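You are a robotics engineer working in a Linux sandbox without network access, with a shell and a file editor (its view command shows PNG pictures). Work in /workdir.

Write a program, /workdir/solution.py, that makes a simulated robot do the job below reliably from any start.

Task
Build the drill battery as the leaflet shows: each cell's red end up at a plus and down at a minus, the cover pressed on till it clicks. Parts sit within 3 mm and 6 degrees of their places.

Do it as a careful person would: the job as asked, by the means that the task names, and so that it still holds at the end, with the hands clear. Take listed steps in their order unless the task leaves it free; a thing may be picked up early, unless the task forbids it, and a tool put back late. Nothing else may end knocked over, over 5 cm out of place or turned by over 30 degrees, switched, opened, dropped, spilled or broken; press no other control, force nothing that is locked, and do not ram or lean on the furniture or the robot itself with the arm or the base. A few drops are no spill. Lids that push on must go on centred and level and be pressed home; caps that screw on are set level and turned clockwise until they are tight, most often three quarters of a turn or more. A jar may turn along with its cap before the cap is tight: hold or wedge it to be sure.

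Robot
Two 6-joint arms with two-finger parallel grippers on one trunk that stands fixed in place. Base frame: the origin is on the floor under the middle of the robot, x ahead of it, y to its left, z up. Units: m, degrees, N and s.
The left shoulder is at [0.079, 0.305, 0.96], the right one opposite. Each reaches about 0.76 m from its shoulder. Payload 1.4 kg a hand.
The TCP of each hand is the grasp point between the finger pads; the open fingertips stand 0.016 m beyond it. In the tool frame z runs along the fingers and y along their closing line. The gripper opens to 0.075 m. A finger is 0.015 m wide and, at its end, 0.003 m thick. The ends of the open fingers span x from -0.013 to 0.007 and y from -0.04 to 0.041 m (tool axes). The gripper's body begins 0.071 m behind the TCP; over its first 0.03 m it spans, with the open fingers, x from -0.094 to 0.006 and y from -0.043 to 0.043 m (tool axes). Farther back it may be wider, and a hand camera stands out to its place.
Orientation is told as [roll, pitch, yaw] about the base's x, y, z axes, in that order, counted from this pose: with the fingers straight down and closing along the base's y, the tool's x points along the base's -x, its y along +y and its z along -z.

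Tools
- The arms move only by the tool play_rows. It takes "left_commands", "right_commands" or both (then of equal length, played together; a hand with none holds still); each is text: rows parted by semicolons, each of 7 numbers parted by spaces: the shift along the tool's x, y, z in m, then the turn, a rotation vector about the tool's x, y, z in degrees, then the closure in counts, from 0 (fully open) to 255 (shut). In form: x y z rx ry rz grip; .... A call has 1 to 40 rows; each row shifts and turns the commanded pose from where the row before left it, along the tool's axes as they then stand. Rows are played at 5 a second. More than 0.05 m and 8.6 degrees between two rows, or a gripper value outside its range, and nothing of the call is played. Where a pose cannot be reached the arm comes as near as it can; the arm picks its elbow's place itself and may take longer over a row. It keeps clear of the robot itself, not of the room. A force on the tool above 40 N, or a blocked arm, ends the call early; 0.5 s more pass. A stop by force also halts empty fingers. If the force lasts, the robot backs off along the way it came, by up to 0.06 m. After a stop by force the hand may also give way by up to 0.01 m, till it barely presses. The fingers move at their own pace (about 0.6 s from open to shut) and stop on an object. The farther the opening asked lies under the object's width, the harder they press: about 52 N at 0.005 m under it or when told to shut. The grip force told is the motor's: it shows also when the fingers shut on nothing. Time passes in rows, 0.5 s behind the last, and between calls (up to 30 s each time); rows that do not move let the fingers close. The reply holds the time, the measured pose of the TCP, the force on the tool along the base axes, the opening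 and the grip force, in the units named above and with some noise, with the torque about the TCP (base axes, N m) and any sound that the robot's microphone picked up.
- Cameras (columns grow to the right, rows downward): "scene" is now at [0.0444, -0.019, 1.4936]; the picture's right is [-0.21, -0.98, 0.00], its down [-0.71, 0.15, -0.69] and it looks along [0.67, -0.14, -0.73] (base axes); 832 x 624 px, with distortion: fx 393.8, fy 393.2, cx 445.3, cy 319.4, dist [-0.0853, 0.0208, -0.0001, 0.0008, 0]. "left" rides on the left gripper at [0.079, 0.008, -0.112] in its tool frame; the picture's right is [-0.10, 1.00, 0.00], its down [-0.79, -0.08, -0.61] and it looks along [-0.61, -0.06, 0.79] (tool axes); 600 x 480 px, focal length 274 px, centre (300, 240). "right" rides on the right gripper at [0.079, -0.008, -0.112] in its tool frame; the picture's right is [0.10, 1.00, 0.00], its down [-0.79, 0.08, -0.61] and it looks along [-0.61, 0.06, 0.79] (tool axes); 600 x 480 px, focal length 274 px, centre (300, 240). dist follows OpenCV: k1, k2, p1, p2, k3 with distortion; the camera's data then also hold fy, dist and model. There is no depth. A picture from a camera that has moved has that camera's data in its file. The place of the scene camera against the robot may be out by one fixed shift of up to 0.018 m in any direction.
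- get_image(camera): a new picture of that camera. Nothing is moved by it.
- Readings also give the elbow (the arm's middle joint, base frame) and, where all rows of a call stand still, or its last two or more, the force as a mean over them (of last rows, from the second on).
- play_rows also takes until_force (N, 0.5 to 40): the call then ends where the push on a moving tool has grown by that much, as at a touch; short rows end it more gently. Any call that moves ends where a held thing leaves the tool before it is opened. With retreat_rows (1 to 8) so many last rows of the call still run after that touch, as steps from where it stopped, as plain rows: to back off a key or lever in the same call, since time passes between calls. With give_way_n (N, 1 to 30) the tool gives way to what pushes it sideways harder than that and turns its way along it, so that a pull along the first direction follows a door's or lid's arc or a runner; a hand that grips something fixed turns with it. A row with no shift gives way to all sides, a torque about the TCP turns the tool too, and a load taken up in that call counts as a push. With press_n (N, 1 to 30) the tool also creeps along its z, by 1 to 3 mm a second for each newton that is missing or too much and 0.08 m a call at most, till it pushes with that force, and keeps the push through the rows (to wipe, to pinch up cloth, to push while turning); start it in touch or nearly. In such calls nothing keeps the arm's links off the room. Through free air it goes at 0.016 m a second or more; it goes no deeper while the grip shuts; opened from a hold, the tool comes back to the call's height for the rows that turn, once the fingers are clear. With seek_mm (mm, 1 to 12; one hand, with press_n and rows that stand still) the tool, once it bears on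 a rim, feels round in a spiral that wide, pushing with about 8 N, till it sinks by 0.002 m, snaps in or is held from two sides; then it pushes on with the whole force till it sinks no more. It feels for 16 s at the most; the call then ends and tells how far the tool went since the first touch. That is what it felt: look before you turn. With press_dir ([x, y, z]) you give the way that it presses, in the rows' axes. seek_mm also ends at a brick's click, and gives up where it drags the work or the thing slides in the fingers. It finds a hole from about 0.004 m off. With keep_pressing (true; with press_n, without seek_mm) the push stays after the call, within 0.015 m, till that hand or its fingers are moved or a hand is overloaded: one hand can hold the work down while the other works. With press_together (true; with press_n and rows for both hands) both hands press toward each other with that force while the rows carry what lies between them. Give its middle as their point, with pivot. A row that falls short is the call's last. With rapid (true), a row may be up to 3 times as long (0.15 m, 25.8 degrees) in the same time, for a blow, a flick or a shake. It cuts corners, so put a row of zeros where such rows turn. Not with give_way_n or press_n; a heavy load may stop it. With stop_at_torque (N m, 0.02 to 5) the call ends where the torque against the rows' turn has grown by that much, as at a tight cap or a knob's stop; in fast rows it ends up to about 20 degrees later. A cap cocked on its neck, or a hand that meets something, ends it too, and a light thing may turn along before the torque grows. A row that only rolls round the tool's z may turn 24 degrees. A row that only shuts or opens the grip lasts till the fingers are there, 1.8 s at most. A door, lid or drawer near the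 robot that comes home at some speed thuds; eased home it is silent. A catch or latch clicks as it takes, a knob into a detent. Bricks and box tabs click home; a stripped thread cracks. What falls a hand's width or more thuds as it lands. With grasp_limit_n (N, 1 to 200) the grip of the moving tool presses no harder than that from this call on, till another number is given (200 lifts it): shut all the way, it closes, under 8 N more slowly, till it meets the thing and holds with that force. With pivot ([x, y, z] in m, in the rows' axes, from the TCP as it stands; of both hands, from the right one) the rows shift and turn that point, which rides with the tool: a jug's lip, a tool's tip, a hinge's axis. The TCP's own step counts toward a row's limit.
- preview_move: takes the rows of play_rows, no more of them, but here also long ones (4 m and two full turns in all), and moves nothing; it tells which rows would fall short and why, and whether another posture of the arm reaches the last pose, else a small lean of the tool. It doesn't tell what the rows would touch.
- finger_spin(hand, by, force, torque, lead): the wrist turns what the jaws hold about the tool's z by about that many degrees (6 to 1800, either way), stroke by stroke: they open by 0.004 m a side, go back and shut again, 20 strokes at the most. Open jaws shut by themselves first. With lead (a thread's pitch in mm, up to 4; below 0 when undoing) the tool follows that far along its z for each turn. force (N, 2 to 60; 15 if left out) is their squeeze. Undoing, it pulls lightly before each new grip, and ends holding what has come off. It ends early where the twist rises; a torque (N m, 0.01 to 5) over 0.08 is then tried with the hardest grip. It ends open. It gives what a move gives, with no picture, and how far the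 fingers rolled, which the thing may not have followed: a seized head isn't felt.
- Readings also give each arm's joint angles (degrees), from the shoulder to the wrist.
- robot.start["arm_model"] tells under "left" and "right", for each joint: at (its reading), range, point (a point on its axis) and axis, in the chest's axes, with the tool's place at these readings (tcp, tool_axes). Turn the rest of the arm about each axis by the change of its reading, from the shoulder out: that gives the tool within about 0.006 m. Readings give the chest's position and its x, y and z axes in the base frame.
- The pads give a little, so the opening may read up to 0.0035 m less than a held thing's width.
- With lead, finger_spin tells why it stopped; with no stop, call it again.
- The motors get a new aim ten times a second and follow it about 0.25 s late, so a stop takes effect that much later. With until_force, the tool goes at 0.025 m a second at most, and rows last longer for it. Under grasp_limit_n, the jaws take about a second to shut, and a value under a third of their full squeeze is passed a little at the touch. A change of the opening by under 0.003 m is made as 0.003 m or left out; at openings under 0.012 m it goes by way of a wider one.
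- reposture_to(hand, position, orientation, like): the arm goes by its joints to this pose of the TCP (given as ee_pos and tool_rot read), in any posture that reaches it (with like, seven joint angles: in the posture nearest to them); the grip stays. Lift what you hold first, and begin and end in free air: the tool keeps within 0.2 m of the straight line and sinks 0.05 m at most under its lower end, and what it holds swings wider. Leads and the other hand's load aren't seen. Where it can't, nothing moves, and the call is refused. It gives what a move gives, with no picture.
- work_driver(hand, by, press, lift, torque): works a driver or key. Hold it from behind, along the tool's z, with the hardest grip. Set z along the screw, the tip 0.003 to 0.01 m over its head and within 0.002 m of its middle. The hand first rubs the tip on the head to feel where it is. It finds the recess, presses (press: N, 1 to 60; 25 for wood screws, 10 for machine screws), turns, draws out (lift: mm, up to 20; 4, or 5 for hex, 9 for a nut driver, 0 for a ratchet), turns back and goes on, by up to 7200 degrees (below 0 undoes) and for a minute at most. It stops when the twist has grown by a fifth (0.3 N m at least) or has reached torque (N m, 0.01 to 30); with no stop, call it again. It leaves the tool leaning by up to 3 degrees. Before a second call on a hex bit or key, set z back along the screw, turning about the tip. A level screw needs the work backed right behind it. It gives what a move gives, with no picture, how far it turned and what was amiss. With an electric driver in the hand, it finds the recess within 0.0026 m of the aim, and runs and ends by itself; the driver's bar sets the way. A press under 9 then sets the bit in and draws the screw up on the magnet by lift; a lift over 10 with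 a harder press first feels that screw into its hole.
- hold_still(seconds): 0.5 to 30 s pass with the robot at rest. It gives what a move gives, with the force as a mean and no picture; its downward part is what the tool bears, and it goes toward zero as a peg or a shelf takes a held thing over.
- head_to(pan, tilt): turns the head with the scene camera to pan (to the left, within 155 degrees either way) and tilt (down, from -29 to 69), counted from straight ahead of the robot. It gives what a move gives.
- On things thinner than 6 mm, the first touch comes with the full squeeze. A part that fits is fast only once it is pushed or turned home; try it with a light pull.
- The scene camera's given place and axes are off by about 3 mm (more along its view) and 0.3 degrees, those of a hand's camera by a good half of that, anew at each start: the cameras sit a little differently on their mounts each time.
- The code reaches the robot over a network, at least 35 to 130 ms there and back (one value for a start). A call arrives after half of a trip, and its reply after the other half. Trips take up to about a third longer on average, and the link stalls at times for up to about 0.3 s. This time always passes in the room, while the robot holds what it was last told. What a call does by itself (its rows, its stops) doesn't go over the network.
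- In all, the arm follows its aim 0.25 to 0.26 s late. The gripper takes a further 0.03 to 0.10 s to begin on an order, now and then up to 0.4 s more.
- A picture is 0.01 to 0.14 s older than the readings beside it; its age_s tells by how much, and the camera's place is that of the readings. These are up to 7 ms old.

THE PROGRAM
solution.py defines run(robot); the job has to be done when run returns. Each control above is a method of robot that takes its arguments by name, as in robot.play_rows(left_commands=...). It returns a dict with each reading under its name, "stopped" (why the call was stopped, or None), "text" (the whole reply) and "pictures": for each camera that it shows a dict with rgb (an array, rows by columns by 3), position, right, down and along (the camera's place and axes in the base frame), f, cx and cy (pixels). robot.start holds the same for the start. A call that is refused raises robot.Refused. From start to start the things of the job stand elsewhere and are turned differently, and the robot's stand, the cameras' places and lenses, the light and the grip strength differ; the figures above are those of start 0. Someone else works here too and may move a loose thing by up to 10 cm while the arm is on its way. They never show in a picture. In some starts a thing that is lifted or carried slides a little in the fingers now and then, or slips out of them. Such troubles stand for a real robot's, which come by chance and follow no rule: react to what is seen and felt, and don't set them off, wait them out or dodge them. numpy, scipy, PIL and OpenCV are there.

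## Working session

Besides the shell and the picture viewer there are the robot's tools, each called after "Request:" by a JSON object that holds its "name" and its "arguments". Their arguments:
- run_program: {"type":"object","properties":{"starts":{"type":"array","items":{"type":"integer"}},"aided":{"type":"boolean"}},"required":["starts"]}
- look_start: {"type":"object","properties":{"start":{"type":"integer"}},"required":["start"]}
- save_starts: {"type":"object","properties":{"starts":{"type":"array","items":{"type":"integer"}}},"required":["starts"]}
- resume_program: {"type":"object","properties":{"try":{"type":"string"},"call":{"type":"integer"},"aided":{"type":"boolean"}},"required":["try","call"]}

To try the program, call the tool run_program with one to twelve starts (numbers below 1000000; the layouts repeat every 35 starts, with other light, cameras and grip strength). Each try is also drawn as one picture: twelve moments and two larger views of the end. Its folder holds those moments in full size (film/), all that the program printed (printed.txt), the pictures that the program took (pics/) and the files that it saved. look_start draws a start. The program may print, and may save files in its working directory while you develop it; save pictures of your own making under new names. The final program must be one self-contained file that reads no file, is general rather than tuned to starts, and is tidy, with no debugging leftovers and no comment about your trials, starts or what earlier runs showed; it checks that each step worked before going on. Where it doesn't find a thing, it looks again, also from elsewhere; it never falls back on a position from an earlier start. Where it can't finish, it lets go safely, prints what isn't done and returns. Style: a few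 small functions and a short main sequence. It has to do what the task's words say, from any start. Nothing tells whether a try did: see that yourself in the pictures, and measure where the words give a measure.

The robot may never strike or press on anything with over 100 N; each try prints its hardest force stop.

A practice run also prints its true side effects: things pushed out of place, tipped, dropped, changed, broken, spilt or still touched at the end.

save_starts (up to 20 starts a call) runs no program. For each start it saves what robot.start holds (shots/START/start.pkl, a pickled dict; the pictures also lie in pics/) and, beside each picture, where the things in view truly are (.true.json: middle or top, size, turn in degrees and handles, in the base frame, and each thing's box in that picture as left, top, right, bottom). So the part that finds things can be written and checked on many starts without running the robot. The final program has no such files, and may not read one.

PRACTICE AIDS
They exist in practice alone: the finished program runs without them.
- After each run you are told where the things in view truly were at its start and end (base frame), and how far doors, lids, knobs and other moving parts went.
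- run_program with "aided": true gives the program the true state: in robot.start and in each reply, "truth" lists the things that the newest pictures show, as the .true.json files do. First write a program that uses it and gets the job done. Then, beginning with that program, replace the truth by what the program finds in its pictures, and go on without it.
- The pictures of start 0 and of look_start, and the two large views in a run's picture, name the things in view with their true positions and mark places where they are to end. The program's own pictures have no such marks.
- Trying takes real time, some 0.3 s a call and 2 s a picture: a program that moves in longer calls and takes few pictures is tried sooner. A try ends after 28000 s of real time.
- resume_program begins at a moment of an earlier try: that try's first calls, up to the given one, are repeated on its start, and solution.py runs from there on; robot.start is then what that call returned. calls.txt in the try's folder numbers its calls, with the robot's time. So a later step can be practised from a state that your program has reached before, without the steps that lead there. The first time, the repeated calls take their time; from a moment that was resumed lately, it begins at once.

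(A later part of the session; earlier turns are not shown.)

View /workdir/v/a.png

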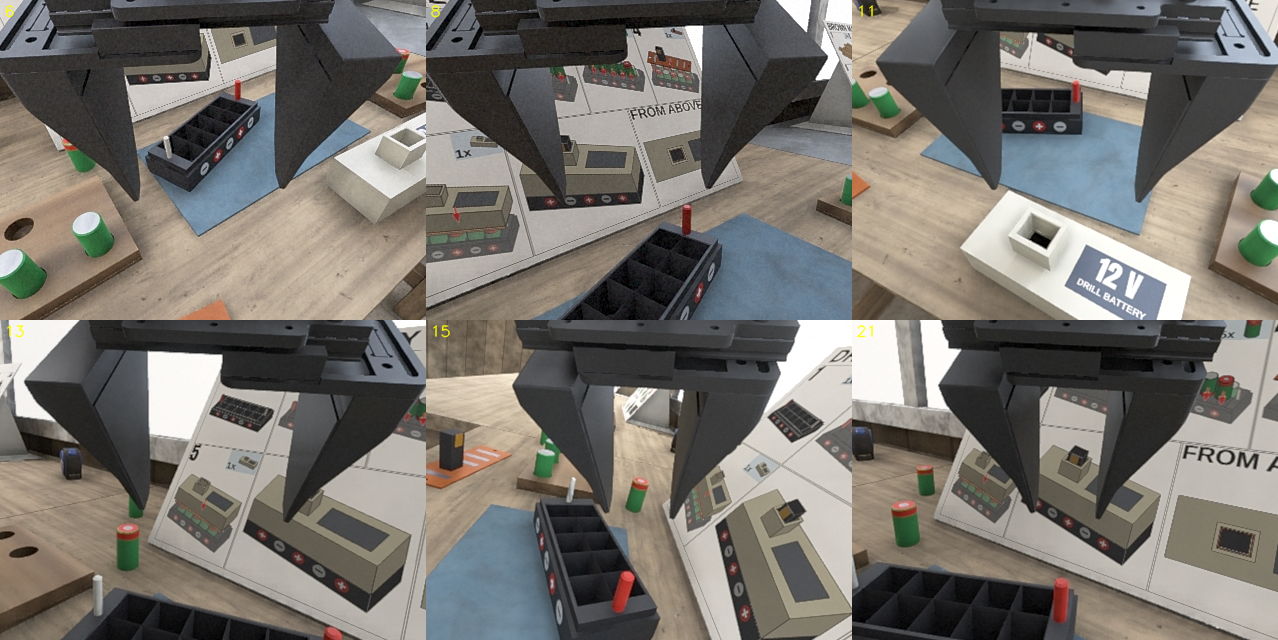

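```bash
cd /workdir && mkdir -p old/v17 && cp parts/*.py solution.py old/v17/ && wc -l parts/*.py && cat parts/a_geometry.py parts/b_shapes.py parts/c_vision.py
```

```text
  111 parts/a_geometry.py
  120 parts/b_shapes.py
  197 parts/c_vision.py
  158 parts/d_arm.py
  152 parts/e_survey.py
  124 parts/f_plan.py
  474 parts/g_job.py
   41 parts/z_debug.py
 1377 total
"""Builds the drill battery: two rows of cells, the link board, then the cover.

Poses are 4 x 4 matrices in metres; angles are in degrees; the parts' sizes are in millimetres.
"""
from collections import Counter, namedtuple
from contextlib import suppress
from copy import copy
from itertools import cycle, islice, product

import cv2
import numpy as np
from numpy.linalg import inv, norm
from scipy.optimize import least_squares
from scipy.spatial.transform import Rotation


class Setback(Exception):
    """A step did not work out."""


# ---------------------------------------------------------------- geometry

def shift(x=0.0, y=0.0, z=0.0):
    T = np.tile(np.eye(4), np.broadcast(x, y, z).shape + (1, 1))
    T[..., 0, 3], T[..., 1, 3], T[..., 2, 3] = x, y, z
    return T


def turn(axis, degrees):
    i, j = {"x": (1, 2), "y": (2, 0), "z": (0, 1)}[axis]
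    angle = np.radians(degrees)
    T = np.tile(np.eye(4), np.shape(angle) + (1, 1))
    T[..., i, i] = T[..., j, j] = np.cos(angle)
    T[..., j, i], T[..., i, j] = np.sin(angle), -np.sin(angle)
    return T


def pose(position, rotation):
    T = shift(*position)
    T[:3, :3] = rotation.as_matrix()
    return T


def twist(T):
    """A pose as six numbers: shift, then rotation vector in radians."""
    return np.concatenate([T[..., :3, 3], Rotation.from_matrix(T[..., :3, :3]).as_rotvec()], -1)


def untwist(six):
    return pose(six[:3], Rotation.from_rotvec(six[3:]))


def carry(T, points):
    return np.asarray(points) @ np.swapaxes(T[..., :3, :3], -1, -2) + T[..., None, :3, 3]


def unit(v):
    return v / (norm(v, axis=-1, keepdims=True) + 1e-12)


def yaw_of(T):
    return np.degrees(np.arctan2(T[1, 0], T[0, 0]))


def lean_of(T):
    return np.degrees(np.arccos(np.clip(T[2, 2], -1, 1)))


def upright(T):
    return lean_of(T) < 8


def level(T, z):
    return shift(T[0, 3], T[1, 3], z) @ turn("z", yaw_of(T))


def apart(A, B):
    return norm(A[:2, 3] - B[:2, 3])


# ---------------------------------------------------------------- kinematics

DOWN = turn("y", 180)
WRIST_TO_TCP = shift(0.044, 0, 0.1663)
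LOWEST = np.array([-140, -80, 27, -84, 8, -113.0])
HIGHEST = np.array([100, 112, 168, 84, 172, 113.0])


def forward(sign, q):
    """The tool's pose for joint angles q of the left (sign 1) or right (sign -1) arm."""
    q = np.moveaxis(q, -1, 0)
    return (shift(0.06, 0.3 * sign, 0.96) @ turn("z", -sign * q[0]) @ shift(0.02) @ turn("y", q[1])
            @ shift(z=0.264) @ turn("y", q[2] - 90) @ shift(0.245, 0, 0.06) @ turn("y", q[3] - 90)
            @ shift(z=-0.074) @ turn("x", sign * (q[4] - 90)) @ turn("z", sign * q[5]) @ DOWN @ WRIST_TO_TCP)


def inverse(sign, T):
    """Joint angles for tool poses; a pose beyond reach gets a stretched elbow."""
    x, y, z = np.moveaxis((T @ inv(WRIST_TO_TCP))[..., :3, 3] - [0.06, 0.3 * sign, 0.96], -1, 0)
    swing = np.degrees(np.arctan2(y, x))
    M = turn("z", -swing) @ T @ DOWN
    pitch = np.arctan2(M[..., 0, 2], M[..., 2, 2])
    out, up = np.hypot(x, y) - 0.02 + 0.074 * np.sin(pitch), z + 0.074 * np.cos(pitch)
    upper, fore = 0.264, np.hypot(0.245, 0.06)
    bend = np.arccos(np.clip((out ** 2 + up ** 2 - upper ** 2 - fore ** 2) / (2 * upper * fore), -1, 1))
    shoulder = np.arctan2(out, up) - np.arctan2(fore * np.sin(bend), upper + fore * np.cos(bend))
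    elbow = bend + np.arctan2(0.06, 0.245)
    side = np.pi / 2 - sign * np.arcsin(np.clip(M[..., 1, 2], -1, 1))
    roll = sign * np.arctan2(M[..., 1, 0], M[..., 1, 1])
    angles = [np.radians(-sign * swing), shoulder, elbow, pitch + np.pi - shoulder - elbow, side, roll]
    return np.degrees(np.stack(angles, -1))
# ---------------------------------------------------------------- shapes

Solid = namedtuple("Solid", "round frame half colour")

BLACK, PIT, GREY, SILVER = (36, 36, 40), (12, 12, 14), (65, 66, 70), (150, 150, 158)
WHITE, RED, GREEN, ORANGE = (190, 190, 195), (165, 35, 30), (22, 90, 38), (180, 80, 35)
BEIGE, SLATE, WOOD, UNKNOWN = (200, 198, 180), (85, 88, 110), (102, 85, 70), (0, 0, 0)


def box(x, y, z, colour=UNKNOWN):
    low, high = np.array([x, y, z]).T / 1000
    return Solid(False, shift(*(low + high) / 2), np.abs(high - low) / 2, colour)


def rod(x, y, z, width, colour=UNKNOWN, lying=0):
    frame = shift(*np.array([x, y, np.mean(z)]) / 1000) @ turn("x", lying)
    return Solid(True, frame, np.array([width, width, z[1] - z[0]]) / 2000, colour)


def placed(shape, T):
    return [solid._replace(frame=T @ solid.frame) for solid in shape]


def corners(shape):
    signs = np.array(list(product((1, -1), repeat=3)))
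    return np.vstack([carry(solid.frame, signs * solid.half) for solid in shape])


def lattice(solid):
    """Points all over a solid's box, 25 mm apart at most."""
    return carry(solid.frame, list(product(*[np.linspace(-h, h, int(h / 0.0125) + 2) for h in solid.half])))


def distance(points, solid):
    """How far each point lies outside the solid."""
    local = np.abs((points - solid.frame[:3, 3]) @ solid.frame[:3, :3])
    if solid.round:
        local[..., 0], local[..., 1] = np.hypot(local[..., 0], local[..., 1]), -1
    over = local - solid.half
    return norm(over.clip(0), axis=-1) + over.max(-1).clip(None, 0)


BENCH, BLOCK_HEIGHT = 0.74, 0.016
CELL_LENGTH, FLOOR, MOUTH, POST_TOP, LEDGE = 0.043, 0.004, 0.0298, 0.056, 0.0226
CENTRE = shift(z=CELL_LENGTH / 2)
FLIP = CENTRE @ turn("x", 180) @ inv(CENTRE)
LYING = shift(z=0.0112) @ turn("y", 90) @ inv(CENTRE)

Pocket = namedtuple("Pocket", "x y plus")
ROWS = [[Pocket(25 * k, 12.4 * side, (k % 2 == 0) == (side < 0)) for k in range(-2, 3)] for side in (1, -1)]


def case_shape():
    """The red post stands at -x, the white one at +x."""
    shape = [box((-61.9, 61.9), (-24.7, 24.7), (0, 3.7), PIT), box((-61.9, 61.9), (-0.6, 0.6), (0, 28.8), PIT),
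             rod(-68, 0, (29.8, 54.5), 8, RED), rod(68, 0, (29.8, 54.5), 5, (250, 250, 250))]
    shape += [box((x - 0.6, x + 0.6), (-24.7, 24.7), (0, 28.8), PIT) for x in (-37.5, -12.5, 12.5, 37.5)]
    for s in (1, -1):
        shape += [box((-77, 77), (s * 24.7, s * 30), (0, 22.6), BLACK),
                  box((s * 61.9, s * 77), (-30, 30), (0, 22.6), BLACK),
                  box((-74.2, 74.2), (s * 24.7, s * 27), (22.6, 29.8), BLACK),
                  box((s * 61.9, s * 74.2), (-27, 27), (22.6, 29.8), BLACK),
                  box((-61.9, 61.9), (s * 24.69, s * 24.7), (0, 29.79), PIT),
                  box((s * 61.89, s * 61.9), (-24.7, 24.7), (0, 29.79), PIT)]
    for x, y, plus in ROWS[0] + ROWS[1]:
        shape += [rod(x, 30.4 * np.sign(y), (13.4, 13.5), 14, RED if plus else WHITE, lying=90),
                  rod(x, y, (3.75, 3.85), 18, (110, 20, 20) if plus else GREY)]
    return shape


def cell_shape():
    return [rod(0, 0, (0, 0.1), 19.6, SILVER), rod(0, 0, (1.4, 34.8), 22.4, GREEN), rod(0, 0, (34.8, 41.4), 22.7, RED),
            rod(0, 0, (42.8, 42.9), 19.7, RED), rod(0, 0, (42.9, 43), 8, SILVER)]


def board_shape():
    shape = [box((-73.5, 73.5), (-24.8, 24.8), (0, 2), ORANGE), box((-35.6, -14.4), (-7.6, 7.6), (2, 48.7), BLACK),
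             rod(-68, 0, (2, 2.1), 9.2, (70, 58, 45)), rod(68, 0, (2, 2.1), 6.2, (70, 58, 45))]
    shape += [box((x - 4, x + 4), (-17, 17), (2, 2.1), WHITE) for x in (-50, 0, 25, 50)]
    return shape + [box((-31, -19), (s * 7.6, s * 8.1), (32.6, 46.6), (200, 130, 30)) for s in (1, -1)]


def cover_shape():
    return [box((-77, 77), (-30, 30), (0, 37), BEIGE), box((-41, -9), (-13, 13), (37, 59.8), BEIGE),
            box((-37.2, -12.8), (-9.1, 9.1), (59.8, 59.9), (70, 68, 55)), box((4, 64), (-17, 17), (37, 37.1), SLATE)]


def leaflet_shape():
    """The leaning sheet with its drawings; the origin lies in the middle of its front foot."""
    drawings = [(170, 217, 106, 195), (162, 227, 6, 96), (167, 223, -93, -4), (157, 230, -192, -104),
                (22, 97, 105, 195), (27, 120, -45, 93), (41, 97, -195, -57)]
    sheet = [box((0, 302), (-210, 210), (-2, 0), (170, 160, 150))]
    return placed(sheet + [box(d[:2], d[2:], (0, 1), GREY) for d in drawings], turn("y", -60))


Kind = namedtuple("Kind", "name shape hull")
PLUS_CELL = Kind("cell with its red end up", cell_shape(), [rod(0, 0, (0, 43), 22)])
MINUS_CELL = Kind("cell with its red end down", placed(cell_shape(), FLIP), PLUS_CELL.hull)
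CASE = Kind("case", case_shape(),
            [box((-77, 77), (-30, 30), (0, 30)), rod(-68, 0, (0, 56), 8), rod(68, 0, (0, 56), 5)])
BOARD = Kind("link board", board_shape(),
             [box((-73.5, 73.5), (-25, 25), (0, 2)), box((-35.6, -14.4), (-7.7, 7.7), (2, 50))])
COVER = Kind("cover", cover_shape(),
             [box((-77, 77), (-30, 30), (0, 37)), box((-41, -9), (-13, 13), (37, 60))])
MAT = Kind("mat", [box((-75, 75), (-130, 130), (0, 3), (70, 95, 120))], [])
LEAFLET = Kind("leaflet", leaflet_shape(), placed([box((0, 305), (-215, 215), (-90, 5))], turn("y", -60)))
CELLS = (PLUS_CELL, MINUS_CELL)
SOCKET = rod(0, 0, (0, 13), 23.5)
PLATFORM = box((-300, 155), (-450, 450), (700, 900))

FINGER = np.array([(7, 0, 16), (7, 3, 16), (-8, 0, 16), (-8, 3, 16), (8, 0, -60), (8, 22, -52), (4, 26, -70),
                   (-68, 0, -70), (-68, 8, -70), (-68, 0, -36), (-68, 8, -36)]) / 1000


def fingers(width):
    """The corners of both fingers in the tool's frame."""
    return [(FINGER + [0, width / 2, 0]) * [1, side, 1] for side in (1, -1)]


PALM = np.array(list(product((-0.094, 0.012), (-0.055, 0.055), (-0.062, -0.1))))
# ---------------------------------------------------------------- fitting shapes to pictures

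Edges = namedtuple("Edges", "points tangents change")
Fit = namedtuple("Fit", "pose score")
GAMMA = 2.2


def ranked(fits):
    return sorted(fits, key=lambda fit: -fit.score)


def camera_pose(picture):
    return pose(picture["position"], Rotation.from_matrix(np.c_[picture["right"], picture["down"], picture["along"]]))


class View:
    """An undistorted picture, its camera's pose, and a mask of the pixels that show the room."""

    def __init__(self, picture):
        self.pose = camera_pose(picture)
        self.focal = np.array([picture["f"], picture.get("fy", picture["f"])])
        self.centre = np.array([picture["cx"], picture["cy"]]) - 0.5
        lens = np.vstack([np.c_[np.diag(self.focal), self.centre], [0, 0, 1]])
        rgb = np.ascontiguousarray(picture["rgb"])
        self.rgb = cv2.undistort(rgb, lens, np.array(picture.get("dist", np.zeros(5)))).astype(np.float32)
        self.free = np.pad(np.ones(np.array(rgb.shape[:2]) - 8, np.uint8), 4)

    def pixels(self, points):
        return points[..., :2] / np.maximum(points[..., 2:], 1e-3) * self.focal + self.centre

    def rays(self, uv):
        return unit(np.concatenate([(uv - self.centre) / self.focal, np.ones_like(uv[..., :1])], -1))

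    def without(self, T, clouds):
        """The same view, with the hull of each cloud of points (at pose T in the base frame) masked out."""
        view = copy(self)
        view.free = self.free.copy()
        for points in clouds:
            hull = cv2.convexHull(np.rint(self.pixels(carry(inv(self.pose) @ T, points))).astype(np.int32))
            cv2.fillConvexPoly(view.free, hull, 0)
            cv2.polylines(view.free, [hull], True, 0, 5)
        return view

    def on_level(self, uv, z):
        """The point at height z that shows at a pixel."""
        ray = self.pose[:3, :3] @ self.rays(np.asarray(uv, float))
        return self.pose[:3, 3] + ray * (z - self.pose[2, 3]) / min(ray[2], -0.01)


def lookup(image, uv):
    u, v = np.moveaxis(np.rint(uv).astype(int), -1, 0)
    return image[v.clip(0, image.shape[0] - 1), u.clip(0, image.shape[1] - 1)]


def cast(solids, rays):
    """Distance to, and shaded colour of, the first solid on each ray from the origin."""
    depth, colour = np.full(len(rays), np.inf), np.tile(np.array(WOOD, float), (len(rays), 1))
    for solid in solids:
        eye, way = inv(solid.frame)[:3, 3], rays @ solid.frame[:3, :3] + 1e-12
        a, b = (-solid.half - eye) / way, (solid.half - eye) / way
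        near, far = np.minimum(a, b), np.maximum(a, b)
        if solid.round:
            flat = (way[:, :2] ** 2).sum(1)
            middle = -way[:, :2] @ eye[:2] / flat
            square = middle ** 2 - (eye[:2] @ eye[:2] - solid.half[0] ** 2) / flat
            chord = np.sqrt(np.abs(square)) * np.sign(square)
            near[:, :2], far[:, :2] = (middle - chord)[:, None], (middle + chord)[:, None]
        t = near.max(1)
        hit = (t < far.min(1)) & (t > 0) & (t < depth)
        depth[hit] = t[hit]
        colour[hit] = np.outer(np.where((near[hit, 2] == t[hit]) | solid.round, 1, 0.6), solid.colour)
    return depth, colour


def outline(solid, eye, gap):
    """Points along a solid's edges as seen from eye, and the edges' directions there."""
    def line(a, b):
        count = int(norm(b - a) / gap + 0.37)
        return a + np.outer((np.arange(count) + 0.5) / max(count, 1), b - a), np.tile(unit(b - a), (count, 1))

    half, thick = solid.half, solid.half[2] > 2e-4
    if solid.round:
        angles = np.linspace(0, 2 * np.pi, int(2 * np.pi * half[0] / gap) + 2, endpoint=False)
        ring = np.c_[np.cos(angles), np.sin(angles), 0 * angles]
        parts = [(half * (ring + [0, 0, end]), np.cross([0, 0, 1], ring)) for end in ((1, -1) if thick else (0,))]
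        x, y, _ = carry(inv(solid.frame), [eye])[0]
        for a in np.arctan2(y, x) + np.array([1, -1]) * np.arccos(half[0] / max(np.hypot(x, y), half[0])):
            parts.append(line(half * [np.cos(a), np.sin(a), -1], half * [np.cos(a), np.sin(a), 1]))
    else:
        ends = [(np.roll([-1, u, v], k), np.roll([1, u, v], k)) for k, u, v in product(range(3), (1, -1), (1, -1))]
        parts = [line(half * a, half * b) for a, b in ends if thick or a[2] > 0]
    points, tangents = (np.vstack(column) for column in zip(*parts))
    return carry(solid.frame, points), tangents @ solid.frame[:3, :3].T


def project(view, T, points, tangents):
    """The pixels of edge points, and the edges' normals in the picture."""
    uv = view.pixels(carry(T, points))
    along = unit(view.pixels(carry(T, points + 1e-4 * tangents)) - uv)
    return uv, np.c_[-along[:, 1], along[:, 0]]


def visible_edges(view, shape, T, others, gap):
    """The shape's edge points that show at pose T (camera frame), with the change of colour across each."""
    points, tangents = (np.vstack(column) for column in zip(*[outline(s, inv(T)[:3, 3], gap) for s in shape]))
    uv, normal = project(view, T, points, tangents)
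    seen, solids = carry(T, points), placed(shape, T) + list(others)
    i = np.flatnonzero((lookup(view.free, uv) > 0) & (seen[:, 2] > 0.02))
    i = i[cast(solids, unit(seen[i]))[0] > norm(seen[i], axis=1) - 4e-4]
    across = uv[i] + np.array([-1.8, -0.3, 0.3, 1.8])[:, None, None] * normal[i]
    colour = cast(solids, view.rays(across).reshape(-1, 3))[1].reshape(4, -1, 3)
    steps = np.diff(np.log(colour + 20), axis=0)
    keep = (np.abs(steps[::2]).max((0, 2)) < 0.5) & (colour.min((0, 2)) > 0) & (norm(steps[1], axis=1) > 0.4)
    change = steps[1][keep]
    hue = change - change.mean(1, keepdims=True)
    return Edges(points[i[keep]], tangents[i[keep]], np.where(norm(hue, axis=1, keepdims=True) > 0.5, hue, change))


def find_edges(view, edges, T, reach):
    """For each edge point, where along its normal the picture's edge lies, and how plain it is."""
    uv, normal = project(view, T, edges.points, edges.tangents)
    steps = np.arange(-reach - 2, reach + 2.01, 0.5)
    grid, along = uv[:, None] + steps[:, None] * normal[:, None], (normal[:, ::-1] * [1, -1])[:, None]
    rgb = np.mean([cv2.remap(view.rgb, np.float32(grid + k * along), None, cv2.INTER_CUBIC)
                   for k in (-1.2, 0, 1.2)], 0).clip(0)
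    profile = np.einsum("nsc,nc->ns", np.log(rgb + 20), unit(edges.change))
    rise, rows = profile[:, 6:-2] - profile[:, 2:-6], np.arange(len(uv))
    best = np.argmax(np.minimum(rise, 0.6) * (1 - 0.5 * (steps[4:-4] / reach) ** 2) + 0.05 * rise, 1)
    light = 1000 * (rgb / 255) ** GAMMA
    light -= light.mean(2, keepdims=True) * (np.abs(edges.change.sum(1)) < 1e-6)[:, None, None]
    for _ in range(3):
        window = light[rows[:, None], best[:, None] + np.arange(9)]
        gain = np.einsum("nsc,nc->ns", np.diff(window, axis=1), unit(window[:, 7] - window[:, 1]))
        gain = np.maximum(gain - 0.25 * gain.max(1, keepdims=True), 0) + 1e-6
        exact = best + gain @ (np.arange(8) - 3.5) / gain.sum(1)
        best = np.rint(exact).astype(int).clip(0, rise.shape[1] - 1)
    plain = (rise[rows, best] / np.clip(0.5 * norm(edges.change, axis=1), 0.3, 0.5)).clip(0, 1)
    return uv + (exact / 2 - reach)[:, None] * normal, normal, plain


def refine(view, shape, T, prior, slack, others=(), gap=0.002, reaches=(6, 4, 3, 2, 2)):
    """Pulls pose T (camera frame) onto the picture's edges; the score is the share of edges found."""
    stiffness = 1 / np.array(slack) ** 2
    for k, reach in enumerate(reaches):
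        if k % 2 == 0:
            edges = visible_edges(view, shape, T, others, gap)
        if len(edges.points) < 12:
            return Fit(T, 0.0)
        goal, normal, plain = find_edges(view, edges, T, reach)
        for scale in (reach / 2, reach / 3, reach / 5):
            trials = np.array([T] + [T @ untwist(1e-5 * step) for step in np.eye(6)])
            misses = ((goal - view.pixels(carry(trials, edges.points))) * normal).sum(-1)
            slopes, weight = (misses[0] - misses[1:]) / 1e-5, plain ** 2 / (1 + (misses[0] / scale) ** 2) ** 2
            pull = slopes @ (weight * misses[0]) + stiffness * twist(inv(T) @ prior)
            T = T @ untwist(np.linalg.solve(slopes * weight @ slopes.T + np.diag(stiffness), pull))
    return Fit(T, float(np.mean(plain * np.exp(-(misses[0] / 0.9) ** 2))))


def tones(rgb):
    """Logarithmic colours, in which hue counts for more than brightness."""
    logs = cv2.GaussianBlur(np.log(np.float32(rgb) + 20), (0, 0), 0.7)
    return logs - 0.5 * logs.mean(2, keepdims=True)


def match(view, shape, guesses, span, step):
    """Draws the shape at each guess (camera frame) and slides that over the picture by up to span pixels."""
    reach = int(span / step) + 1
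    shown = np.where(view.free[..., None], view.rgb, np.median(view.rgb[view.free > 0][::20], axis=0))
    small = cv2.resize(shown, None, fx=1 / step, fy=1 / step, interpolation=cv2.INTER_AREA)
    picture, fits = np.pad(tones(small), [[reach] * 2, [reach] * 2, [0, 0]], "edge"), []
    points = corners(shape)
    for T in guesses:
        uv = view.pixels(carry(T, points)) / step
        (left, top), (right, bottom) = np.clip([uv.min(0) - 2, uv.max(0) + 3], 0, small.shape[1::-1]).astype(int)
        if min(right - left, bottom - top) < 5:
            continue
        grid = (np.dstack(np.meshgrid(np.arange(left, right), np.arange(top, bottom))) + 0.5) * step - 0.5
        depth, colour = cast(placed(shape, T), view.rays(grid.reshape(-1, 2)))
        colour[colour.max(1) == 0] = WOOD
        mask = cv2.dilate(np.uint8(depth < np.inf).reshape(grid.shape[:2]), np.ones((5, 5))) * lookup(view.free, grid)
        window = picture[top:bottom + 2 * reach, left:right + 2 * reach]
        scores = cv2.matchTemplate(window, tones(colour.reshape(*mask.shape, 3)), cv2.TM_CCOEFF_NORMED, mask=mask)
        _, score, _, where = cv2.minMaxLoc(np.where(np.abs(scores) < 1, scores, np.float32(0)))
        old, new = view.rays(grid.mean((0, 1)) + np.array([[reach, reach], where]) * step - reach * step)
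        fits.append(Fit(untwist(np.r_[0, 0, 0, np.cross(old, new)]) @ T, score))
    if not fits:
        raise Setback("a part is out of sight")
    return ranked(fits)


def likeness(view, shape, T, points):
    """How well the shape at T (camera frame) explains the picture round the given points of it."""
    uv = view.pixels(carry(T, points))
    grid = np.dstack(np.meshgrid(*[np.arange(low, high) for low, high in zip(uv.min(0), uv.max(0))]))
    drawn = cast(placed(shape, T), view.rays(grid.reshape(-1, 2)))[1].reshape(*grid.shape[:2], 3)
    shown = tones(lookup(view.rgb, grid))
    return cv2.matchTemplate(shown, tones(drawn), cv2.TM_CCOEFF_NORMED, mask=lookup(view.free, grid))[0, 0]
```

```bash
cd /workdir && cat parts/d_arm.py parts/e_survey.py
```

```text
# ---------------------------------------------------------------- an arm

SHOULDER = np.array([0, 1.0, 0, 0, 0, 0])
DRAG = np.array([0.58, 1.1, 1.1, 1.33, 1.1, 0.93])
BACKLASH = np.array([0.16, 0.08, 0.03, 0.05, 0.11, 0.08])
LEAST_STEP = np.array([0.2, 0.55, 0.45, 0.15, 0.12, 0.12])
SCATTER = np.array([0.13, 0.3, 0.3, 0.17, 0.13, 0.13])
STIFFNESS = np.radians([80, 80, 80, 10, 10, 10])
ERROR_SPREAD = np.r_[0.7, 1, 1, 4, 3, 3, [0.015] * 3, [0.002] * 3]
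PARKED = np.array([-50, -5, 103, 72, 90, 0.0])
WIDEST = 0.075


def drag(q):
    """How far each joint trails its aim; the shoulder's friction grows with its load."""
    return DRAG + 0.9 * np.sin(np.radians(q[1])) * SHOULDER


class Arm:
    """Moves one arm despite its joints' friction, and learns how far its readings are off.

    q holds the joint angles, way the sense in which each joint last moved, and aim the angles last commanded;
    bias is the part of their difference that friction does not explain.
    errors holds six joint offsets, a shift of the arm's base and a shift of its camera.
    load is the thing in the fingers, and held its pose in the tool's frame.
    shunned lists postures that led to setbacks.
    """

    def __init__(self, robot, side):
        self.robot, self.side, self.sign = robot, side, 1 if side == "left" else -1
        self.way, self.bias, self.closure = np.zeros(6), np.array([0, -0.3, -0.25, -0.1, 0, 0]), 0
        self.load, self.held, self.heard, self.shunned = None, None, "", []
        self.read(robot.start)
        self.aim = self.q.copy()
        self.mount = inv(forward(self.sign, self.q)) @ camera_pose(robot.start["pictures"][side])
        self.mount[:3, 3] = 0.079, 0.0077 * self.sign, -0.1125
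        self.errors, self.sightings, self.centrings = np.zeros(12), [], []

    def read(self, reply):
        turned = Rotation.from_euler("xyz", reply[self.side + "_tool_rot"], degrees=True)
        self.q = inverse(self.sign, pose(reply[self.side + "_ee_pos"], turned) @ DOWN) - self.way * BACKLASH
        self.width = reply[self.side + "_width"]
        self.heard += reply["text"]
        self.reply = reply  #DBG

    def tool(self, q=None):
        return shift(*self.errors[6:9]) @ forward(self.sign, (self.q if q is None else q) + self.errors[:6])

    def eye(self):
        return shift(*self.errors[9:]) @ self.mount

    def joints(self, T):
        return inverse(self.sign, shift(*-self.errors[6:9]) @ T) - self.errors[:6]

    def cargo(self):
        """Points all over each solid of the load, in the tool's frame."""
        return [lattice(solid) for solid in self.load.hull(self.held)] if self.load else []

    def look(self):
        view = View(self.robot.get_image(camera=self.side)["pictures"][self.side])
        view.pose = self.tool() @ self.eye()
        return view

    def calibrate(self):
        """Fits the errors to where things were seen, and to held things lying midway between the fingers."""
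        def misfit(errors):
            self.errors = errors
            seen = twist(inv(known) @ self.tool(q) @ self.eye() @ found) / spread
            aside = [(self.eye() @ point)[1] / 3e-4 for point in self.centrings]
            return np.r_[np.arcsinh(seen.ravel()), aside, errors / ERROR_SPREAD]

        q, found, known, spread = (np.array(column) for column in zip(*self.sightings))
        self.errors = least_squares(misfit, self.errors, x_scale=ERROR_SPREAD).x

    def play(self, aims):
        """Commands the joint angles row by row, splitting rows that are too long."""
        route = [self.aim]
        for aim in aims:
            step = twist(inv(forward(self.sign, route[-1])) @ forward(self.sign, aim))
            count = int(max(norm(step[:3]) / 0.04, norm(step[3:]) / 0.125)) + 1
            route += list(np.linspace(route[-1], aim, count + 1)[1:])
        poses = forward(self.sign, np.array(route))
        steps = twist(inv(poses[:-1]) @ poses[1:]) * np.repeat([1, 180 / np.pi], 3)
        rows = [" ".join("%.6f" % value for value in step) + " %d" % self.closure for step in steps]
        for first in range(0, len(rows), 40):
            reply = self.robot.play_rows(**{self.side + "_commands": ";".join(rows[first:first + 40])})
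            self.read(reply)
            self.aim = self.q.copy() if reply["stopped"] else route[min(first + 40, len(rows))]
            trace("play", self, self.aim, len(rows))  #DBG
            if reply["stopped"]:
                raise Setback("the %s arm %s" % (self.side, reply["stopped"]))

    def follow(self, path, kick=0.0, free=True):
        """Moves along joint angles, leading each joint by its drag; a move through free air teaches the bias."""
        start, aims = self.q, []
        moving = np.abs(path - start).max(0) > 0.1
        for before, after in zip([start, *path], path):
            self.way = np.where(moving & (after != before), np.sign(after - before), self.way)
            lead = self.way * drag(after)
            aims.append(self.bias + np.where(moving, after + lead, start + 0.3 * lead))
        self.play([aims[0] + kick * moving * self.way * drag(start), *aims[1:], aims[-1]])
        slid = self.way * (self.q - [start, *path][-min(len(path) + 1, 5)]) > 0.4
        trace("follow", self, start, path[-1], self.way * moving, slid & free)  #DBG
        self.bias += 0.2 * free * slid * (path[-1] - self.q).clip(-0.5, 0.5)

    def glide(self, goal, pace=0.012, free=True):
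        """Moves the tool straight to the goal, by pace metres a row at most."""
        here = self.tool()
        step = twist(inv(here) @ goal)
        count = int(max(norm(step[:3]), 0.2 * norm(step[3:])) / pace) + 1
        line = np.array([here @ untwist(step * k / count) for k in range(1, count + 1)])
        self.follow(self.joints(line).clip(LOWEST - 2, HIGHEST + 2), free=free)

    def rise(self, height, pace=0.012):
        self.glide(shift(z=height) @ self.tool(), pace, free=False)

    def arc(self):
        """For each metre that the shoulder alone raises the load: how the load moves, and how the joints turn."""
        step = twist(inv(self.tool() @ self.held) @ self.tool(self.q + 0.1 * SHOULDER) @ self.held)
        return step / step[2], 0.1 * SHOULDER / step[2]

    def dip(self, depth):
        """Lowers the load by the shoulder alone, which keeps it to a known arc."""
        self.follow(self.q - np.outer([0.6, 1], depth * self.arc()[1]), free=False)

    def settle(self, goal, held, weights, tolerance):
        """Nudges as few joints as will do, till the held frame lies near the goal; returns how many nudges it took."""
        kick = np.array([0.2, 0.1, 0.1, 0.2, 0.2, 0.2])
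        for nudges in range(7):
            misses = twist(inv(goal) @ self.tool(self.q + np.eye(7, 6, -1) * 0.1) @ held) @ weights.T
            trace("settle", self, misses[0])  #DBG
            if norm(misses[0]) < tolerance * (1 + nudges / 8):
                break
            slopes, choices = (misses[1:] - misses[0]).T / 0.1, []
            for used in map(np.array, list(product((0, 1), repeat=6))[1:]):
                lever = slopes * used
                step = -np.linalg.solve(lever.T @ lever + np.eye(6) * 1e-8, lever.T @ misses[0])
                step = np.sign(step) * np.maximum(np.abs(step), LEAST_STEP) * used
                choices.append((norm(misses[0] + slopes @ step) ** 2 + norm(SCATTER * lever) ** 2, step))
            start, step = self.q, min(choices, key=lambda choice: choice[0])[1]
            self.follow(np.array([start + step]), kick, free=False)
            kick += 0.12 * ((self.q - start) * step < 0.3 * step ** 2)
        return nudges

    def push(self, point, force):
        """Bears down with force newtons on a point fixed to the tool, by offsetting the soft joints' aims; eases off."""
        heights = (self.tool(self.q + np.eye(7, 6, -1) * 0.1) @ [*point, 1])[:, 2]
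        offset = force * (heights[0] - heights[1:]) / np.radians(0.1) / STIFFNESS
        self.way, rest = np.sign(offset), self.q + self.bias
        aim = rest + offset + np.clip(offset, -drag(self.q), drag(self.q))
        self.play([*np.linspace(self.aim, aim, 6)[1:], aim, aim, *np.linspace(aim, rest, 4)])

    def set_opening(self, opening):
        self.closure = int(round(255 * (1 - min(opening, WIDEST) / WIDEST)))

    def grip(self, opening):
        self.set_opening(opening)
        self.play([self.q + self.bias + 0.3 * self.way * drag(self.q)] * 2)
# ---------------------------------------------------------------- finding things

ATTITUDES = (CENTRE @ turn("z", 137.5 * np.arange(100))
             @ turn("y", np.degrees(np.arccos(np.linspace(0.99, -0.99, 100)))) @ inv(CENTRE))
TUMBLED = (0.02, 0.02, 0.02, 0.3, 0.3, 0.001)


class Thing:
    """Something on the bench, with the parts fitted to it.

    charted is its pose as the head saw it, for as long as it has not been touched.
    """

    def __init__(self, kind, where=None, charted=None):
        self.kind, self.pose, self.charted, self.parts = kind, where, charted, []

    def hull(self, T):
        return placed(self.kind.hull + [solid for kind, seat in self.parts for solid in placed(kind.hull, seat)], T)

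    def shape(self):
        return self.kind.shape + [solid for kind, seat in self.parts for solid in placed(kind.shape, seat)]

    def middle(self):
        return (self.pose @ CENTRE)[:3, 3]

    def turn_to(self, kind):
        """A cell of one kind is one of the other kind that stands on its head."""
        if kind is not self.kind:
            self.kind, self.pose = kind, self.pose @ FLIP


def grounded(view, T, z):
    """Slides a pose in the camera's frame along its ray to height z, and sets it level."""
    return shift(*view.on_level(view.pixels(T[:3, 3]), z)) @ turn("z", yaw_of(view.pose @ T))


def spot(view, shape, z, places, yaws, span, step):
    """Finds one thing that stands at height z, within span pixels of one of the places."""
    def search(poses, span, step):
        return match(view, shape, inv(view.pose) @ np.array(poses), span, step)

    rough = search([shift(x, y, z) @ turn("z", yaw) for x, y in places for yaw in yaws], span, step)
    closer = [grounded(view, fit.pose, z) @ turn("z", yaw) for fit in rough[:5] for yaw in (-6, -3, 0, 3, 6)]
    if np.ptp(yaws) > 180:
        closer += [T @ turn("z", 180) for T in closer]
    best = search(closer, 3 * step, step // 2)[0]
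    return Fit(grounded(view, best.pose, z), best.score)


def colour_balance(view):
    """How red and how green each pixel is, against the picture's usual colour."""
    logs = cv2.GaussianBlur(np.log(view.rgb + 20), (0, 0), 0.8)
    red, green, blue = np.moveaxis(logs - np.median(logs[view.free > 0], axis=0), 2, 0)
    return red - np.maximum(green, blue), green - np.maximum(red, blue)


def green_blots(view, least_area):
    _, _, stats, middles = cv2.connectedComponentsWithStats(np.uint8(colour_balance(view)[1] > 0.16) * view.free)
    return middles[1:][stats[1:, cv2.CC_STAT_AREA] > least_area]


def spot_cells(view, mat):
    """Takes each green blot near the mat for a standing cell, and tells by its top which way up it is."""
    redness, cells = cv2.dilate(colour_balance(view)[0], np.ones((5, 5))), []
    for uv in green_blots(view, 20):
        x, y, _ = view.on_level(uv, BENCH + 0.026)
        if abs(x - mat.pose[0, 3]) > 0.35 or abs(y - mat.pose[1, 3]) > 0.55:
            continue
        top = view.pixels(carry(inv(view.pose), [(x, y, BENCH + 0.046)]))[0]
        kind, z = PLUS_CELL if lookup(redness, top) > 0.12 else MINUS_CELL, BENCH + 0.002
        fit = match(view, kind.shape + [SOCKET], [inv(view.pose) @ shift(x, y, z)], 4, 1)[0]
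        where = shift(*grounded(view, fit.pose, z)[:3, 3])
        cells.append(Thing(kind, where, where))
    return cells


def chart(view, parts):
    """Finds the given parts in the head's picture; returns those found, the leaflet, the mat and the loose cells."""
    places = [(x, 0) for x in np.arange(0.45, 0.8, 0.06)]
    leaflet = Thing(LEAFLET, spot(view, LEAFLET.shape, BENCH, places, [0], 130, 4).pose)
    view = view.without(leaflet.pose @ turn("y", -60), [list(product((0.025, 0.31), (-0.2, 0.2), [0]))])
    x, y, _ = leaflet.pose[:3, 3]
    places, found = [(x - 0.17, y + side) for side in (-0.3, 0, 0.3)], []
    for part in parts:
        fit = spot(view, part.shape(), BENCH + 0.003 * (part.kind is CASE), places, range(0, 360, 15), 100, 2)
        note("chart", part.kind.name, round(fit.score, 2), mm(fit.pose))  #DBG
        if fit.score > 0.5:
            part.pose = part.charted = fit.pose
            found.append(part)
        if part.kind is CASE and part.pose is not None:
            view = view.without(part.pose, [corners([solid]) for solid in part.hull(np.eye(4))])
    mat = Thing(MAT, spot(view, MAT.shape, BENCH, [(x - 0.12, y)], [0], 80, 2).pose)
    return found + [leaflet, mat] + spot_cells(view, mat)


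def find_part(view, part, span, sway):
    """Fits a larger part near its last pose, which may have turned by about sway radians."""
    shape, prior = part.shape(), inv(view.pose) @ part.pose
    rough = match(view, shape, prior @ turn("z", np.arange(-6, 7, 3) if span > 20 else np.zeros(1)), span, 3)[0]
    if rough.score < 0.62:
        places = [part.pose[:2, 3] + offset for offset in product((-0.025, 0, 0.025), repeat=2)]
        wide = spot(view, shape, part.pose[2, 3], places, yaw_of(part.pose) + np.arange(-20, 21, 10), 50, 6)
        note("wide", rough.score, wide.score, mm(inv(part.pose) @ wide.pose))  #DBG
        prior = inv(view.pose) @ wide.pose
        rough = match(view, shape, [prior], 8, 3)[0]
    fit = refine(view, shape, rough.pose, prior, (0.02, 0.02, 0.02, sway, sway, 0.1))
    note("rough %.2f" % rough.score)  #DBG
    return Fit(fit.pose, fit.score * (rough.score > 0.5))


def fit_cell(view, shape, prior, span, slack, others):
    starts = [prior, match(view, shape, [prior], span, 2)[0].pose]
    return ranked(refine(view, shape, T, prior, slack, others, 0.001) for T in starts)[0]


def find_cell(view, cell, span, others):
    """Fits a cell as it was thought to stand or lie; or any other way, if that explains the picture much better."""
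    shape, prior = cell.kind.shape, inv(view.pose) @ cell.pose
    if upright(cell.pose):
        expected = fit_cell(view, shape + [SOCKET], prior, span, (0.02, 0.02, 0.02, 0.005, 0.005, 0.001), others)
    else:
        expected = fit_cell(view, shape, prior, span, TUMBLED, others)
    if expected.score > 0.55:
        return expected
    free = Fit(prior, 0.0)
    for reach in (span + 16, 12):
        starts = [T for T, _ in match(view, shape, free.pose @ ATTITUDES, reach, 2)[:5]]
        free = ranked([free] + [refine(view, shape, T, T, TUMBLED, others, 0.001, (6, 6, 4, 3, 2, 2)) for T in starts])[0]
    note("free %.2f against %.2f, lean %.0f" % (free.score, expected.score, lean_of(view.pose @ free.pose)))  #DBG
    if free.score < max(expected.score + 0.1, 0.45):
        return expected
    return Fit(free.pose @ turn("z", -yaw_of(inv(prior) @ free.pose)), free.score)


def find_held_cell(view, cell, prior, give, others):
    """Fits a cell between the fingers, where it may have swung. Its distance shows faintly, and may change by give."""
    shape, pads = cell.kind.shape, shift(z=0.038)
    expected = fit_cell(view, shape, prior, 20, (give, 0.01, 0.01, 0.01, 0.01, 0.001), others)
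    swings = prior @ pads @ turn("y", np.array([-20, -6, 6, 20])) @ inv(pads)
    swung = ranked(fit_cell(view, shape, T, 8, (0.002, 0.002, 0.01, 0.01, 0.1, 0.001), others) for T in swings)[0]
    if swung.score > max(expected.score + 0.06, 0.35): note("swung %.2f against %.2f" % (swung.score, expected.score))  #DBG
    return swung if swung.score > max(expected.score + 0.06, 0.35) else expected


def at_rest(T):
    """A cell's pose set plumb about its upper end if it nearly is so, and else kept above the bench."""
    if T[2, 2] < 0:
        return at_rest(T @ FLIP) @ FLIP
    if upright(T):
        top = T @ shift(z=0.038)
        return level(top, top[2, 3] - 0.038)
    return shift(z=max(0, BENCH + 0.011 - (T @ CENTRE)[2, 3])) @ T
```

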